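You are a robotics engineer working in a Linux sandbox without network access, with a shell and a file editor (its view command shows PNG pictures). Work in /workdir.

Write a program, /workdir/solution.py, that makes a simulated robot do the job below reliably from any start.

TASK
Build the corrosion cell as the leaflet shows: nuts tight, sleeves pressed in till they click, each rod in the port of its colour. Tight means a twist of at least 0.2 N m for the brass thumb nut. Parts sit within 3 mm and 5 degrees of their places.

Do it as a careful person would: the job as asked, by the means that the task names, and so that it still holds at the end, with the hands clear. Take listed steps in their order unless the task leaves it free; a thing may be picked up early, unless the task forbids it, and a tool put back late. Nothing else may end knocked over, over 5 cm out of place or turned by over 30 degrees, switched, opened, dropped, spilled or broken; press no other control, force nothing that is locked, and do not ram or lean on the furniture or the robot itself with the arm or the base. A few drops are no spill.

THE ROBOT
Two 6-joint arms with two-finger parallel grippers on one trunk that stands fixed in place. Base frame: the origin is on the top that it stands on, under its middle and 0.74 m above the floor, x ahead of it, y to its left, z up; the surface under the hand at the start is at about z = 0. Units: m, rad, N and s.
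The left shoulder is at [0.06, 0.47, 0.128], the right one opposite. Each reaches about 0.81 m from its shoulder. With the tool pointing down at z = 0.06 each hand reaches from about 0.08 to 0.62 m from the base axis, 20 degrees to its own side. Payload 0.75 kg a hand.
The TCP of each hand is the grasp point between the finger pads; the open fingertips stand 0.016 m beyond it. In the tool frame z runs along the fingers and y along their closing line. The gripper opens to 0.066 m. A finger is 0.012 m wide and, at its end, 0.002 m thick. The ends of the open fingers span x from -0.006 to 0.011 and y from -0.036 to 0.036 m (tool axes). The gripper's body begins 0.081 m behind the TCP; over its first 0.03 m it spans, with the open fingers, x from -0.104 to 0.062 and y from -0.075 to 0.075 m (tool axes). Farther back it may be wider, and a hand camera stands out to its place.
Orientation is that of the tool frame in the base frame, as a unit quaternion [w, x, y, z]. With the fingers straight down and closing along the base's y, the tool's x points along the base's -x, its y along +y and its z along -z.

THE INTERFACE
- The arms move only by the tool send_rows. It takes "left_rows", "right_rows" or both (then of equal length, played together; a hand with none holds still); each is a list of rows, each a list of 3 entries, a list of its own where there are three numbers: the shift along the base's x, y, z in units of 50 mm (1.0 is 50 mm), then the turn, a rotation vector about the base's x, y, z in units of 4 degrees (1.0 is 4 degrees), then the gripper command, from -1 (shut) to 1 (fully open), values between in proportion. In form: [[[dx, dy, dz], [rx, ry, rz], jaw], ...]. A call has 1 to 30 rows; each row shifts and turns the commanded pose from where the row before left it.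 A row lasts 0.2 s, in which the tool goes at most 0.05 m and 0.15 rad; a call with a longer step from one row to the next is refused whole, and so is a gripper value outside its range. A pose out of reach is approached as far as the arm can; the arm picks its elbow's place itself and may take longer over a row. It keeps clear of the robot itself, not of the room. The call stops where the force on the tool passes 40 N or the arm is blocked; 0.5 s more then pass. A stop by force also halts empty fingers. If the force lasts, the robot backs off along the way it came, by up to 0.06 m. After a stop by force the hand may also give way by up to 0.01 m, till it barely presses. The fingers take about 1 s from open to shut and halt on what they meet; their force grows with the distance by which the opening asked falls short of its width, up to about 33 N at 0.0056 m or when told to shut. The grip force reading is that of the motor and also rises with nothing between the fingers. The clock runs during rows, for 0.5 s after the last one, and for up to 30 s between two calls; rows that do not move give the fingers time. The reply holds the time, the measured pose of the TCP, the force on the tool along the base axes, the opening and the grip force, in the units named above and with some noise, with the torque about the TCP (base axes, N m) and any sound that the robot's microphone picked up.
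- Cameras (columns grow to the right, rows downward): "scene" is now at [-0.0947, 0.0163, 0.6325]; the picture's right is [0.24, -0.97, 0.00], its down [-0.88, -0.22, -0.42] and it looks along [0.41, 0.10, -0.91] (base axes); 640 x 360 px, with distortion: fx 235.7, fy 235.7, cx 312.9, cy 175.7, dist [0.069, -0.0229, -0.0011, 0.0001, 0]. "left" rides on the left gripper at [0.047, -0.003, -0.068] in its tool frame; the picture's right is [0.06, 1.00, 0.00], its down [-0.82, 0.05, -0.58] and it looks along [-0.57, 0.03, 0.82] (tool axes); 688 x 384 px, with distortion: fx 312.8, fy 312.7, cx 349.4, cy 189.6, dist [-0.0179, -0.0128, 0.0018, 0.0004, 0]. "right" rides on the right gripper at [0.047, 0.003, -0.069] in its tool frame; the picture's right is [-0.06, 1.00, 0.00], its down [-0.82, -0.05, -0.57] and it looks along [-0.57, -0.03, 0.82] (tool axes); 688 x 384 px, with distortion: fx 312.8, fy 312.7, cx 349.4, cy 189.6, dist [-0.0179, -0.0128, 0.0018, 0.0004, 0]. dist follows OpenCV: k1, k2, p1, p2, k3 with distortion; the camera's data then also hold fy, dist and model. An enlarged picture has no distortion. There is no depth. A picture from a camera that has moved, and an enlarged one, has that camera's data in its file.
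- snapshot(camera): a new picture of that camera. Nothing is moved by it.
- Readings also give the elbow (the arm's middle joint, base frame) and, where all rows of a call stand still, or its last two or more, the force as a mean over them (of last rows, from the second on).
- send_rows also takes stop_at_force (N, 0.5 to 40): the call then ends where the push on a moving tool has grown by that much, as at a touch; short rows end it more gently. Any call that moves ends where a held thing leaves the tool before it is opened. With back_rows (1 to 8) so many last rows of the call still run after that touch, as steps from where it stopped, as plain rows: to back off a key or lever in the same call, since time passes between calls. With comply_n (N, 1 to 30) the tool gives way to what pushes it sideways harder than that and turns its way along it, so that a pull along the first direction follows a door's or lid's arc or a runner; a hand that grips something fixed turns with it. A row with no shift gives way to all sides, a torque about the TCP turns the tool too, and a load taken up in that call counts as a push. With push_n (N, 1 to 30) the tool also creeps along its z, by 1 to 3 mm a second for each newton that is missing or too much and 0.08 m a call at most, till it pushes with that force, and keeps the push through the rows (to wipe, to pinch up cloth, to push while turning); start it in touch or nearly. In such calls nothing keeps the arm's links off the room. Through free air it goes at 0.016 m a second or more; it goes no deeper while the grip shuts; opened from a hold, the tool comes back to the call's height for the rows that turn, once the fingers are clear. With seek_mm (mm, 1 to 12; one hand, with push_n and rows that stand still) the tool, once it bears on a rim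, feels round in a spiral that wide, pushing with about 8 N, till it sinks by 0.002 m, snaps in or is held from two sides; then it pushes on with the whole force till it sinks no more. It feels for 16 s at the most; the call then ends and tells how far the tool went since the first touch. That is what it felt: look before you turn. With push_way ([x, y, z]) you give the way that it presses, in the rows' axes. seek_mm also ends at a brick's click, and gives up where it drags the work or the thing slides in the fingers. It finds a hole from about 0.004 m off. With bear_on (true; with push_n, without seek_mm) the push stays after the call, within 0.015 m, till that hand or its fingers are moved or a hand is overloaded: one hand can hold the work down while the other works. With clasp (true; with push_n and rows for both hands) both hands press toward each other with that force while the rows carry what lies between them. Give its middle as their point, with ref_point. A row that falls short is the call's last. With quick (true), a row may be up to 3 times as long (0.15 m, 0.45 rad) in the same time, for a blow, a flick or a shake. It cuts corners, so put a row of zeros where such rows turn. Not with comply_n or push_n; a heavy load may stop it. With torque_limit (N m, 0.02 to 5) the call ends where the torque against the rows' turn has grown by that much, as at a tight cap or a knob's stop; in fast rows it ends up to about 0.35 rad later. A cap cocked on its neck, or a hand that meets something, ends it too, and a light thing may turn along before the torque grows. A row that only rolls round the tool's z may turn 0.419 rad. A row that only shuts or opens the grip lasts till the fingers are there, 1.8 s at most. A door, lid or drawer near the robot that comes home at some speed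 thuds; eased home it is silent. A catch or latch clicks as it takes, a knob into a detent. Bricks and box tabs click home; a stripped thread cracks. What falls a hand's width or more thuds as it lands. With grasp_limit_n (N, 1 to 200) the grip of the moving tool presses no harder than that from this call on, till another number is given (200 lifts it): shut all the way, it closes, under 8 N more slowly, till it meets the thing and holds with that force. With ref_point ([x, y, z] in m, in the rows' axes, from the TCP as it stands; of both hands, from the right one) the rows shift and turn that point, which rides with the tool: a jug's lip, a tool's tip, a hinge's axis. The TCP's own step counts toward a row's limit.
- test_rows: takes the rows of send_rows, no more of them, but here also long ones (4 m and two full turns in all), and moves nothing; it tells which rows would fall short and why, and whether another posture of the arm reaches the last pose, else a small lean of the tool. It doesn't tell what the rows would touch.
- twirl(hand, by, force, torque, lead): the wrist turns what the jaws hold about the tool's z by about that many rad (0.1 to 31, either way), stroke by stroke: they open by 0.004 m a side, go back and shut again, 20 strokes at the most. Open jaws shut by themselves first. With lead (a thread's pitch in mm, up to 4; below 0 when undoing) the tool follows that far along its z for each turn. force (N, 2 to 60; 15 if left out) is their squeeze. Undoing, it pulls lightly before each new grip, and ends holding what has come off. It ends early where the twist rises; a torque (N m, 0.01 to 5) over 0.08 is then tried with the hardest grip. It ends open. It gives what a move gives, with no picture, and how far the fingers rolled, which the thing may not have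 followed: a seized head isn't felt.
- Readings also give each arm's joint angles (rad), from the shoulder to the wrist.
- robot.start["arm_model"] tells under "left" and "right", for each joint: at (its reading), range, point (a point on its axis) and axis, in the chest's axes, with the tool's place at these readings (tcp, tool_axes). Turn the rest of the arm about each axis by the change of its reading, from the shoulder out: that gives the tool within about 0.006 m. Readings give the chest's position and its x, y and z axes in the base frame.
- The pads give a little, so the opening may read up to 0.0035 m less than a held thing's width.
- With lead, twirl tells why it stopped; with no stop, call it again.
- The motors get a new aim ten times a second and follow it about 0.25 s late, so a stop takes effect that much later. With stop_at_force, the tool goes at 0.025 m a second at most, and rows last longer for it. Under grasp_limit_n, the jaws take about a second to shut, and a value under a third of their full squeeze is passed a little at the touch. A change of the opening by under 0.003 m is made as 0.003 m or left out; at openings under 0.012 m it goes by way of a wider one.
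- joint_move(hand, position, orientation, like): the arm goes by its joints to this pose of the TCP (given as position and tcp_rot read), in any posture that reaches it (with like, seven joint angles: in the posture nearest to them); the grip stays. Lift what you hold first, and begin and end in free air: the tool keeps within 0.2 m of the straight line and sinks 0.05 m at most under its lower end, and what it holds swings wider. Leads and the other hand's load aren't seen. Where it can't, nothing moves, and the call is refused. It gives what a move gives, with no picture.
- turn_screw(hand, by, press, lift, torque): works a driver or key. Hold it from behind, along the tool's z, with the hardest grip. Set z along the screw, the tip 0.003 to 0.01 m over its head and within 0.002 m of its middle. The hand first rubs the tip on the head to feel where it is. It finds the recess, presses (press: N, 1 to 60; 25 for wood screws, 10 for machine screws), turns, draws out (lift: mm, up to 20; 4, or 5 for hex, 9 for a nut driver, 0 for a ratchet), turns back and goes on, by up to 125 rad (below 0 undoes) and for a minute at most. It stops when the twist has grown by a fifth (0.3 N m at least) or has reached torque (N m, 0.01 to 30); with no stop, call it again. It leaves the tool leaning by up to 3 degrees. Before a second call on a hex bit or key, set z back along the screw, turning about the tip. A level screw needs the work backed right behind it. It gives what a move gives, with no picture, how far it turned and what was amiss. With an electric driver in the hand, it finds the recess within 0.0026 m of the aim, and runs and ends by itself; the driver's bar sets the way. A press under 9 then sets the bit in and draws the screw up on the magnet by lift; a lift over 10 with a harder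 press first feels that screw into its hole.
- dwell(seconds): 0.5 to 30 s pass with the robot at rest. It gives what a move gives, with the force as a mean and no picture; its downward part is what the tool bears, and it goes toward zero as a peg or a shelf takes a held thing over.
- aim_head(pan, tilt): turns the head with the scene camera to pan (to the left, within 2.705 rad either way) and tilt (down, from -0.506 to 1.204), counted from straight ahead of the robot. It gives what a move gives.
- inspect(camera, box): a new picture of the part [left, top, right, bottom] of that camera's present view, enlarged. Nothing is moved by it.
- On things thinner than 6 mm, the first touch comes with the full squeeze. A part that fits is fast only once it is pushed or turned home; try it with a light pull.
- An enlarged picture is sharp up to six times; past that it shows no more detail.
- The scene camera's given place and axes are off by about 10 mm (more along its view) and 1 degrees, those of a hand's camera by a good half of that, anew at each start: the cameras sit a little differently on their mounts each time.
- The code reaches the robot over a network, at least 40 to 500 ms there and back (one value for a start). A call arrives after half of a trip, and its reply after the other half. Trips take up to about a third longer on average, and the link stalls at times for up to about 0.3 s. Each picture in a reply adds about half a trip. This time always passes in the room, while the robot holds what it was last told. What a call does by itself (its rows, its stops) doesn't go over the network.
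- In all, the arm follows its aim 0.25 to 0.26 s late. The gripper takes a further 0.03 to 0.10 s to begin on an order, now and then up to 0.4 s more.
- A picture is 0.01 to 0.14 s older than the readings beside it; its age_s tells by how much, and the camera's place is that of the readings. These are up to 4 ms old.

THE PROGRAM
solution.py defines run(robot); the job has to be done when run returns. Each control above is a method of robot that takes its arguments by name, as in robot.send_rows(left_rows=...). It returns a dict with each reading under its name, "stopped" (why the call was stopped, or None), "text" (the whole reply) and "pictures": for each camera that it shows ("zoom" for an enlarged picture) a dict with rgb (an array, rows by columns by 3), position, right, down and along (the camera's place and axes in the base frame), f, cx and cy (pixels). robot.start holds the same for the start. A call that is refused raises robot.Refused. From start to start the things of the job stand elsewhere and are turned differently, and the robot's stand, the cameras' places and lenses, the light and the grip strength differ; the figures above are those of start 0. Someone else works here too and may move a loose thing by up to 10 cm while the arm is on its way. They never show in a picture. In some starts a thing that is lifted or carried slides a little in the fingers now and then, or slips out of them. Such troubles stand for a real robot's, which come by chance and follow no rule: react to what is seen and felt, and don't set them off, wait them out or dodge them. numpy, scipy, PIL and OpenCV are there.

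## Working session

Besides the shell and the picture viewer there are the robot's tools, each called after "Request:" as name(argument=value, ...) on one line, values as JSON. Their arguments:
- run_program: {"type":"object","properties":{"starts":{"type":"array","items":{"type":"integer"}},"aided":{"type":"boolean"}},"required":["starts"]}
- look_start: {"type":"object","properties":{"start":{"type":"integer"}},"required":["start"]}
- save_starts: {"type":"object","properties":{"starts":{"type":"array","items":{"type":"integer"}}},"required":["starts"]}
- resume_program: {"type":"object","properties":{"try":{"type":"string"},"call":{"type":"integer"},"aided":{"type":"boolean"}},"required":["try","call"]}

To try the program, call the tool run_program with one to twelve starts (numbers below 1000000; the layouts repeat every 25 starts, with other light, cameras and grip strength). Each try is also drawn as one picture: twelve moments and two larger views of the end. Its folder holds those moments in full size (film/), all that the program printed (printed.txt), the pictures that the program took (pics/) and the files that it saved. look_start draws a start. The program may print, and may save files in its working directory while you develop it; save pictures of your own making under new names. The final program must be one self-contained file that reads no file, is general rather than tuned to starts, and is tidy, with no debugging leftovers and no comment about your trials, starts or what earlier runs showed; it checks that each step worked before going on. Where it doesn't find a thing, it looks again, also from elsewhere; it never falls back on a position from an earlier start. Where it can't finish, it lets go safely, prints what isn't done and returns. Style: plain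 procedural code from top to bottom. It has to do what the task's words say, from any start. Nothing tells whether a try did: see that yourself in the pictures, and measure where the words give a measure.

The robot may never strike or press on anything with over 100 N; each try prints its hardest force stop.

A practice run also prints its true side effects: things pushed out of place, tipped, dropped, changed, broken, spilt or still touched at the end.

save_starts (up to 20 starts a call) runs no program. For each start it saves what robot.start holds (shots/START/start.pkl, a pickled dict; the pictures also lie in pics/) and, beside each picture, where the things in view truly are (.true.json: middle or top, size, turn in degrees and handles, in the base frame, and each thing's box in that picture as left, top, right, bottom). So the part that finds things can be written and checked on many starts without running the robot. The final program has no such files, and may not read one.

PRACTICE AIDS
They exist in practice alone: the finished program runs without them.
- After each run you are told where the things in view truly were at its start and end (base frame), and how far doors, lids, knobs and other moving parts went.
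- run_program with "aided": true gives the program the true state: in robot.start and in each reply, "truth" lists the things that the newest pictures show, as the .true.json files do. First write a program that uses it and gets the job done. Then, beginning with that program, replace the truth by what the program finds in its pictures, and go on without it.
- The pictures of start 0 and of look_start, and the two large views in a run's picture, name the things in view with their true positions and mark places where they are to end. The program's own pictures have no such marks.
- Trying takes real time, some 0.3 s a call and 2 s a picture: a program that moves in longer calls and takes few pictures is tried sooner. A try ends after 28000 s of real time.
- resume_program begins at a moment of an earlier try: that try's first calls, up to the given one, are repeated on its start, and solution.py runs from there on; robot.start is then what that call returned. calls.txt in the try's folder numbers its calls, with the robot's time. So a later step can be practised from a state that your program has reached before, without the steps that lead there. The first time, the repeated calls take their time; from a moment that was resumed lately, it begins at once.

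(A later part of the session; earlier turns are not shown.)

```bash
cd /workdir; ls; wc -l src/*; cat build.sh
```

```text
__pycache__
build.sh
my
pics
runs
shots
solution.py
src
start0
   168 src/a_geometry.py
   236 src/b_parts.py
   266 src/c_vision.py
   293 src/d_motion.py
   158 src/e_look.py
   270 src/f_find.py
   417 src/g_handle.py
   194 src/h_survey.py
   333 src/i_steps.py
   109 src/z_main.py
  2444 total
#!/bin/bash
# build.sh dev [extra main]  -> development build;  build.sh final -> final program
cd /workdir
join() { for f in src/[a-z]_*.py; do sed -e :a -e '/^\n*$/{$d;N;ba' -e '}' "$f"; echo; echo; done | sed -e :a -e '/^\n*$/{$d;N;ba' -e '}'; }
if [ "$1" = final ]; then join | grep -vE '^\s*note\(' > solution.py; else shift; (join; echo; cat my/z_hooks.py "$@") > solution.py; fi
python3 -m py_compile solution.py && echo built $(wc -l < solution.py)
```

```bash
cd /workdir; cat src/a_geometry* src/b_parts*
```

```text
"""Builds the corrosion cell: jar, gasket, lid, thumb nuts, port sleeves and rods.

The scene camera finds the parts roughly. Each hand camera is calibrated against
its own fingers and a large part, and then measures every part and every seat by
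fitting a model of its edges. Poses are 4 x 4 matrices in the base frame.
"""
import functools
import math
import re

import cv2
import numpy as np
from scipy.optimize import linear_sum_assignment
from scipy.spatial.transform import Rotation

MM = 0.001
DEG = math.pi / 180
UP = np.array([0.0, 0.0, 1.0])
HEADINGS = np.arange(36) * 10 * DEG


# ---------------------------------------------------------------- poses

def rot_y(a):
    c, s = math.cos(a), math.sin(a)
    return np.array([[c, 0, s], [0, 1, 0], [-s, 0, c]])


def rot_z(a):
    c, s = math.cos(a), math.sin(a)
    return np.array([[c, -s, 0], [s, c, 0], [0, 0, 1]])


def rot_exp(w):
    return cv2.Rodrigues(np.array(w, float))[0]


def rot_log(R):
    return Rotation.from_matrix(R).as_rotvec()


def pose(p=(0, 0, 0), R=None):
    T = np.eye(4)
    T[:3, 3] = p
    if R is not None:
        T[:3, :3] = R
    return T


def inverse(T):
    return pose(-T[:3, :3].T @ T[:3, 3], T[:3, :3].T)


def apply(T, points):
    return np.asarray(points) @ T[:3, :3].T + T[:3, 3]


def shifted(T, d):
    return pose(T[:3, 3] + d, T[:3, :3])


def raised(T, height):
    return shifted(T, height * UP)


def nudged(T, x):
    """T shifted by x[:3] and turned by x[3:] in its own axes."""
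    return T @ pose(x[:3], rot_exp(x[3:6]))


def difference(A, B):
    """The nudge that takes pose A to pose B."""
    D = inverse(A) @ B
    return np.r_[D[:3, 3], rot_log(D[:3, :3])]


def upright(x, y, z=0.0, yaw=0.0):
    return pose((x, y, z), rot_z(yaw))


def yaw_of(T):
    return math.atan2(T[1, 0] - T[0, 1], T[0, 0] + T[1, 1])


def tilt_of(T):
    return math.acos(min(1.0, max(-1.0, T[2, 2])))


def fallen(T):
    return tilt_of(T) > 7 * DEG


def wrap(a):
    return (a + math.pi) % (2 * math.pi) - math.pi


def polar(radius, angle):
    return radius * math.cos(angle), radius * math.sin(angle)


def length(v):
    return float(np.linalg.norm(v))


def apart(A, B):
    """Level distance between two poses."""
    return length(A[:2, 3] - B[:2, 3])


# ---------------------------------------------------------------- the arms

SHOULDER = {"left": np.array([0.06, 0.47, 0.128]), "right": np.array([0.06, -0.47, 0.128])}
UPPER_ARM = np.array([0.05955, 0.0, 0.3])
FOREARM = 0.3
HAND = 0.1997
JOINT_LOW = np.array([-3.0, -1.78, 0.23, -2.0, 0.25, -3.0])
JOINT_HIGH = np.array([3.0, 1.19, 2.75, 2.0, 2.17, 3.0])
RAIL = [(x, y, -0.078) for x in (-0.029, 0.029) for y in (-0.075, 0.0, 0.075)]
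FINGER_BACKS = [(0, -0.023, 0), (0, 0.023, 0)]
# The robot keeps these points of the gripper, at these heights, so far from the axis of the arm's base.
KEEP_OUT = [(RAIL, (0, 0.178), (0.116, 0.116)), (FINGER_BACKS, (0.015, 0.045, 0.105), (0.118, 0.133, 0.133))]
CAMERA_MOUNT = {
    side: pose((0.047, -0.0027 * s, -0.0688), rot_z(-3.44 * DEG * s) @ rot_y(-0.6125) @ rot_z(math.pi / 2))
    for side, s in (("left", 1), ("right", -1))}


def forward(side, q):
    R = rot_z(q[0]) @ rot_y(q[1])
    p = SHOULDER[side] + R @ UPPER_ARM
    R = R @ rot_y(q[2])
    p = p + R[:, 2] * FOREARM
    R = R @ rot_z(q[3]) @ rot_y(q[4]) @ rot_z(q[5])
    return pose(p + R[:, 2] * HAND, R)


def backward(side, T):
    """Joint angles for a tool pose, elbow up; None beyond the arm's length."""
    w = T[:3, 3] - T[:3, 2] * HAND - SHOULDER[side]
    upper, crook = length(UPPER_ARM), math.atan2(UPPER_ARM[0], UPPER_ARM[2])
    c = (w @ w - upper ** 2 - FOREARM ** 2) / (2 * upper * FOREARM)
    if abs(c) > 1:
        return None
    bend = math.acos(c)
    waist = math.atan2(w[1], w[0])
    lean = math.atan2(math.hypot(w[0], w[1]), w[2]) - math.atan2(FOREARM * math.sin(bend), upper + FOREARM * c)
    M = (rot_z(waist) @ rot_y(lean + bend)).T @ T[:3, :3]
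    return np.array([waist, lean - crook, bend + crook, math.atan2(M[1, 2], M[0, 2]),
                     math.acos(min(1.0, max(-1.0, M[2, 2]))), math.atan2(M[2, 1], -M[2, 0])])


def room_at_base(side, q):
    """How much nearer the robot lets the gripper's rail and fingers come to the arm's own base."""
    T, rooms = forward(side, q), []
    for points, heights, radii in KEEP_OUT:
        x, y, z = (apply(T, points) - SHOULDER[side] * (1, 1, 0)).T
        rooms.append((np.hypot(x, y) - np.interp(z, heights, radii, right=-1)).min())
    return min(rooms)


def tool_axes(heading, pitch=0.0):
    """Fingers down, the camera looking toward heading; with pitch the fingertips lead that way."""
    return rot_z(heading) @ rot_y(math.pi - pitch)


def bearing(side, p):
    return math.atan2(p[1] - SHOULDER[side][1], p[0] - SHOULDER[side][0])


# ---------------------------------------------------------------- the parts
# Sizes in mm, from the middle of each part's foot.

STUDS = [polar(65, a * DEG) for a in (0, 125, -125)]
PORTS = [("green", (0, 0, 28.2))] + [
    (colour, polar(33, a * DEG) + (10.0,))
    for colour, a in (("red", 72), ("red", 288), ("yellow", 216), ("blue", 144), ("purple", 0))]
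JAR_SEAT, GASKET_SEAT, LID_SEAT, NUT_SEAT, ROD_SEAT = 9, 83, 94, 104, 31
SPIGOT = 9
KEYED = ("stand", "lid")
SMALL = ("nut", "sleeve", "rod", "long rod")
RACK_DEPTH = 36 * MM
RACK_SLOTS = (np.arange(6) - 2.5) * 46 * MM


def part_model(rims, flanks, solids, tubes=None, faint=6.0):
    """Edges to be seen, and tubes (x, y, z0, z1, outer radius, inner radius) to keep clear of."""
    tubes = [s + (-99,) for s in solids] if tubes is None else tubes
    rims, flanks, solids, tubes = ([tuple(v * MM for v in e) for e in es] for es in (rims, flanks, solids, tubes))
    return {"rims": rims, "flanks": flanks, "solids": solids, "tubes": np.array(tubes), "faint": faint,
            "middle": float(np.mean([r[2] for r in rims])), "top": max(t[3] for t in tubes),
            "radius": max(math.hypot(t[0], t[1]) + t[4] for t in tubes)}


def rod_kind(colour):
    return "long rod" if colour == "green" else "rod"


def rod_model(shaft):
    """A shaft of this length under a chamfered cap with a pin."""
    return part_model(
        [(0, 0, shaft + 26, 7.15), (0, 0, shaft + 25.2, 7.95), (0, 0, shaft + 1, 7.95), (0, 0, 3.6, 3.97)],
        [(0, 0, shaft + 2, shaft + 24, 7.95), (0, 0, 5, shaft - 1, 3.97)],
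        [(0, 0, 3, shaft + 1, 3.9), (0, 0, shaft + 1, shaft + 25.2, 7.9), (0, 0, shaft + 25, shaft + 26, 7.05),
         (0, 0, shaft + 26, shaft + 36, 3)])


MODELS = {
    "stand": part_model([(0, 0, 15.4, 77.4), (0, 0, 15.4, 52)] + [(x, y, 120, 3) for x, y in STUDS],
                        [(x, y, 22, 116, 3.95) for x, y in STUDS],
                        [(0, 0, 0, 15.4, 77.4)] + [(x, y, 0, 119, 3.95) for x, y in STUDS], faint=5.0),
    "jar": part_model([(0, 0, 81.5, 50), (0, 0, 81.5, 47.1), (0, 0, 0.3, 50), (0, 0, 3, 47.1)],
                      [(0, 0, 5, 78, 50)], [], [(0, 0, 0, 82, 50, 47), (0, 0, 0, 3, 50, -99)], faint=2.5),
    "gasket": part_model([(0, 0, 10.9, 55.8), (0, 0, 10.9, 43.8)], [], [], [(0, 0, 0, 11, 56, 44)]),
    "lid": part_model([(0, 0, 10, 78.1), (0, 0, 28.2, 13.7)] + [(x, y, 10, 13.83) for _, (x, y, _) in PORTS[1:]]
                      + [(x, y, 9.5, 4.5) for x, y in STUDS], [],
                      [(0, 0, 0, 9.5, 78), (0, 0, 0, 28.2, 13.9)]),
    "nut": part_model([(0, 0, 15.5, 13), (0, 0, 15.5, 5.1), (0, 0, 14.7, 4.3), (0, 0, 4.2, 13.5), (0, 0, 0, 8.1),
                       (0, 0, 0, 4.9), (0, 0, 0.8, 4.1)], [(0, 0, 5.5, 14, 13.4)],
                      [(0, 0, 4.5, 15, 13.0), (0, 0, 0, 4.5, 8)], [(0, 0, 0, 16, 13.8, -99)]),
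    "sleeve": part_model([(0, 0, 22.4, 10.45), (0, 0, 22.1, 4.3), (0, 0, 9.3, 10.45), (0, 0, 0.5, 6.7),
                          (0, 0, 0.2, 4.6)], [(0, 0, 10, 21.5, 10.5), (0, 0, 3, 8, 7)],
                         [(0, 0, 9, 22.4, 10.35), (0, 0, 1.5, 9, 6.9)]),
    "rod": rod_model(87),
    "long rod": rod_model(105),
}

# How each part is handled: the height of the pinch on the part, how far the fingertips reach past it,
# its distance from the part's axis, the width there, the opening before, and how far the part is lifted;
# then the heights over its seat at which it arrives, at which it enters and at which it comes to rest.
SIZES = ("height", "depth", "aside", "width", "opening", "lift", "rise", "entry", "rest")
HANDLING = {
    kind: dict(zip(SIZES, np.array(mm) * MM), kind=kind, lengthwise=False, cost=0.0) for kind, mm in {
        "jar": (70, 10, 48.5, 3, 24, 40, 128, 6.4, 0), "gasket": (6.5, 4, 50, 12, 26, 40, 54, 8, 0),
        "lid": (20.5, 6, 0, 28, 44, 40, 50, 26, 0), "nut": (11, 6, 0, 27, 42, 40, 52, 16, 7.5),
        "sleeve": (17, 5, 0, 21, 35, 40, 52, 9, 1), "rod": (106, 7, 0, 16, 28, 55, 101, 87, 1),
        "long rod": (123, 8, 0, 16, 28, 55, 119, 105, 1)}.items()}


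def usual_holds(kind):
    """How a part is held to be put on its seat; a ring may be pinched by its near or its far side."""
    hold = HANDLING[kind]
    return [hold, dict(hold, aside=-hold["aside"])] if hold["aside"] else [hold]


def other_holds(kind):
    """How else a small part may be held to be moved: a rod by its shaft, the others by their ends."""
    hold, top = dict(HANDLING[kind], cost=1.5), MODELS[kind]["top"]
    if "rod" in kind:
        return [dict(hold, height=height, depth=0.004, width=0.008, opening=0.022) for height in (0.07, 0.045, 0.02)]
    return [dict(hold, height=top / 2, depth=0.007, width=top, opening=top + 0.014, lengthwise=True)]


def overlap(hold):
    """How far the fingers reach down a part."""
    return MODELS[hold["kind"]]["top"] - hold["height"] + hold["depth"]


def lowest(kind, T):
    """The height of a part's lowest point."""
    if kind not in SMALL or not fallen(T):
        return T[2, 3]
    return min(T[2, 3] + z * T[2, 2] - radius * math.sin(tilt_of(T))
               for _, _, z0, z1, radius in MODELS[kind]["solids"] for z in (z0, z1))


def head_of(kind, T):
    """The middle of the thick piece by which a small part is seen and held."""
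    return apply(T, (0, 0, HANDLING[kind]["height"] - 4 * MM))


def resting(kind, R, place):
    """The pose of a small part that is turned by R and rests with its head over a place."""
    T = pose(place - head_of(kind, pose(R=R)), R)
    return raised(T, place[2] - lowest(kind, T))


def new_things():
    """Everything on the bench. A thing's pose is None till it is found, its seat till it is part of the cell."""
    kinds = ["leaflet", "rack", "stand", "jar", "gasket", "lid"] + ["nut"] * len(STUDS) + ["sleeve"] * len(PORTS)
    things = [{"kind": kind, "name": kind} for kind in kinds]
    things += [{"kind": rod_kind(colour), "name": colour + " rod", "colour": colour} for colour, _ in PORTS]
    return [dict(thing, pose=None, doubt=0.035, seat=np.eye(4) if thing["kind"] == "stand" else None,
                 fast=False, tried=[]) for thing in things]


def loose(things, kind):
    """The things of a kind that are not yet part of the cell."""
    return [thing for thing in things if kind in thing["kind"] and thing["seat"] is None]


def the(things, kind):
    return next(thing for thing in things if thing["kind"] == kind)


def cell_mark(things):
    """The part by which the cell is best seen."""
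    return the(things, "stand" if loose(things, "lid") else "lid")


def set_pose(things, part, T):
    """Gives a part a new pose, or None; the parts of the cell move as one."""
    part["pose"] = T
    if part["seat"] is not None:
        for thing in things:
            if thing["seat"] is not None:
                thing["pose"] = None if T is None else T @ inverse(part["seat"]) @ thing["seat"]


# ---------------------------------------------------------------- keeping clear

FULL_OPENING = 66 * MM
SPARE = 6 * MM      # by so much the balls that cover the gripper's body exceed it
TIP = np.array([2.5, 0.0, 16.0]) * MM
FINGER_EDGES = np.array([[(7.5, 1.73, 16), (14.91, 17.79, -20)], [(7.5, -0.08, 16), (-2.5, -0.08, 16)],
                         [(-2.5, -0.08, 16), (-18.71, 4.6, -30)]]) * MM
ROBOT_FEET = [(0, 0, 0, 0.03, 0.055, -1), (0, 0, 0, 0.13, 0.045, -1)] + [
    (x, y, 0, top, radius, -1) for x, y, _ in SHOULDER.values() for top, radius in ((0.02, 0.112), (0.16, 0.062))]
MAST = (pose((-0.08, 0, 0.36), rot_y(-0.31)), (0.035, 0.035, 0.3))
SURROUNDINGS = [(pose(middle), (1.0, 1.0, 0.25)) for middle in ((0, 1.64, 0), (0, -1.64, 0), (-1.18, 0, 0))]


def finger_section(h):
    """Least and most x and y of a shut finger, h mm behind its tip."""
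    return -2.5 - 0.352 * h, 7.5 + 0.21 * h + 0.4 * max(0, h - 48), 0.1 * h, min(1.7 + 0.446 * h, 14 + 0.13 * h)


def lattice(x0, x1, y0, y1, z0, z1, step):
    axes = [np.linspace(a, b, int(math.ceil((b - a) / step)) + 1) for a, b in ((x0, x1), (y0, y1), (z0, z1))]
    return np.stack(np.meshgrid(*axes), -1).reshape(-1, 3)


def padded(points, margin):
    return np.c_[points, np.full(len(points), margin)] * MM


FINGER_POINTS = np.vstack([padded(lattice(*finger_section(h), 16 - h, 16 - h, 5 + 0.1 * h), 0.06 * h)
                           for h in (0, 5, 11, 18, 26, 35, 45, 55, 66, 78)])
BODY_POINTS = np.vstack([
    padded(lattice(-18, 18, -68, 68, -84, -71, 13), 11), padded(lattice(-20, 10, -12, 12, -190, -100, 30), 24),
    padded(lattice(34, 54, 0, 0, -79, -79, 10), 18), padded(lattice(-92, -48, -12, 12, -122, -106, 24), 21)])


def hand_points(arm, opening):
    """Balls (x, y, z, radius) that cover the gripper, in the tool's frame."""
    finger = FINGER_POINTS + (0, opening / 2, 0, 0)
    return np.vstack([finger, finger * (1, -1, 1, 1), BODY_POINTS - (0, 0, 0, arm["slim"])])


def load_points(kind, grip):
    """Balls that cover a part held at this pose in the tool's frame."""
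    points = []
    for x, y, z0, z1, radius, _ in MODELS[kind]["tubes"]:
        a = np.linspace(0, 2 * math.pi, 24 if radius > 0.02 else 6, endpoint=False)
        for z in np.linspace(z0, z1, 2 + int((z1 - z0) / 0.015)):
            points.append(np.c_[x + radius * np.cos(a), y + radius * np.sin(a), np.full(len(a), z)])
    points = apply(grip, np.vstack(points))
    return np.c_[points, np.full(len(points), 0.005)]


def obstacles(things, without=()):
    """Upright tubes and boxes (pose, half sizes) for the robot, the things on the bench and what may stand by it."""
    tubes, boxes = list(ROBOT_FEET), [MAST] + SURROUNDINGS
    for thing in things:
        T, pad = thing["pose"], thing["doubt"]
        if any(thing is other for other in without) or T is None:
            continue
        if thing["kind"] == "leaflet":
            boxes.append((T @ pose((0.088, 0, 0.125), rot_y(0.548)), np.add((0.012, 0.22, 0.158), pad)))
            boxes.append((T @ pose((0.14, 0, 0.04)), np.add((0.08, 0.21, 0.05), pad)))
        elif thing["kind"] == "rack":
            boxes.append((T @ pose((0, 0, 0.02)), (0.021 + pad, 0.139 + pad, 0.023)))
        else:
            for x, y, z0, z1, outer, inner in MODELS[thing["kind"]]["tubes"]:
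                low, high = apply(T, [(x, y, z0), (x, y, z1)])
                if tilt_of(T) < 0.3:
                    tubes.append((*(low[:2] + high[:2]) / 2, low[2], high[2] + pad / 3, outer + pad, inner - pad))
                else:
                    boxes.append((pose((low + high) / 2, T[:3, :3]), (outer, outer, (z1 - z0) / 2)))
    return np.array(tubes), boxes


def distances(points, around):
    """Distance from each point to the nearest obstacle, the bench's top included."""
    tubes, boxes = around
    r = np.hypot(points[:, :1] - tubes[:, 0], points[:, 1:2] - tubes[:, 1])
    a = np.maximum(r - tubes[:, 4], tubes[:, 5] - r)
    b = np.maximum(points[:, 2:3] - tubes[:, 3], tubes[:, 2] - points[:, 2:3])
    nearest = np.where((a > 0) & (b > 0), np.hypot(a, b), np.maximum(a, b)).min(1)
    for T, half in boxes:
        e = abs((points - T[:3, 3]) @ T[:3, :3]) - half
        nearest = np.minimum(nearest, np.linalg.norm(np.maximum(e, 0), axis=1) + np.minimum(e.max(1), 0))
    return nearest


def clearance(side, q, T, balls, around):
    """The least gap between the obstacles and the forearm at q or the balls of the hand at T."""
    R = rot_z(q[0]) @ rot_y(q[1])
    elbow = SHOULDER[side] + R @ UPPER_ARM
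    forearm = elbow + np.outer((0, 0.1, 0.15, 0.2, 0.25, 0.3), (R @ rot_y(q[2]))[:, 2])
    points = np.vstack([apply(T, balls[:, :3]), forearm])
    radii = np.r_[balls[:, 3], np.full(len(forearm), 0.042)]
    over_bench = (points[:, 2] - radii + np.where(radii < 0.003, 0.006, 0)).min()
    return min(over_bench, (distances(points, around) - radii).min())
```

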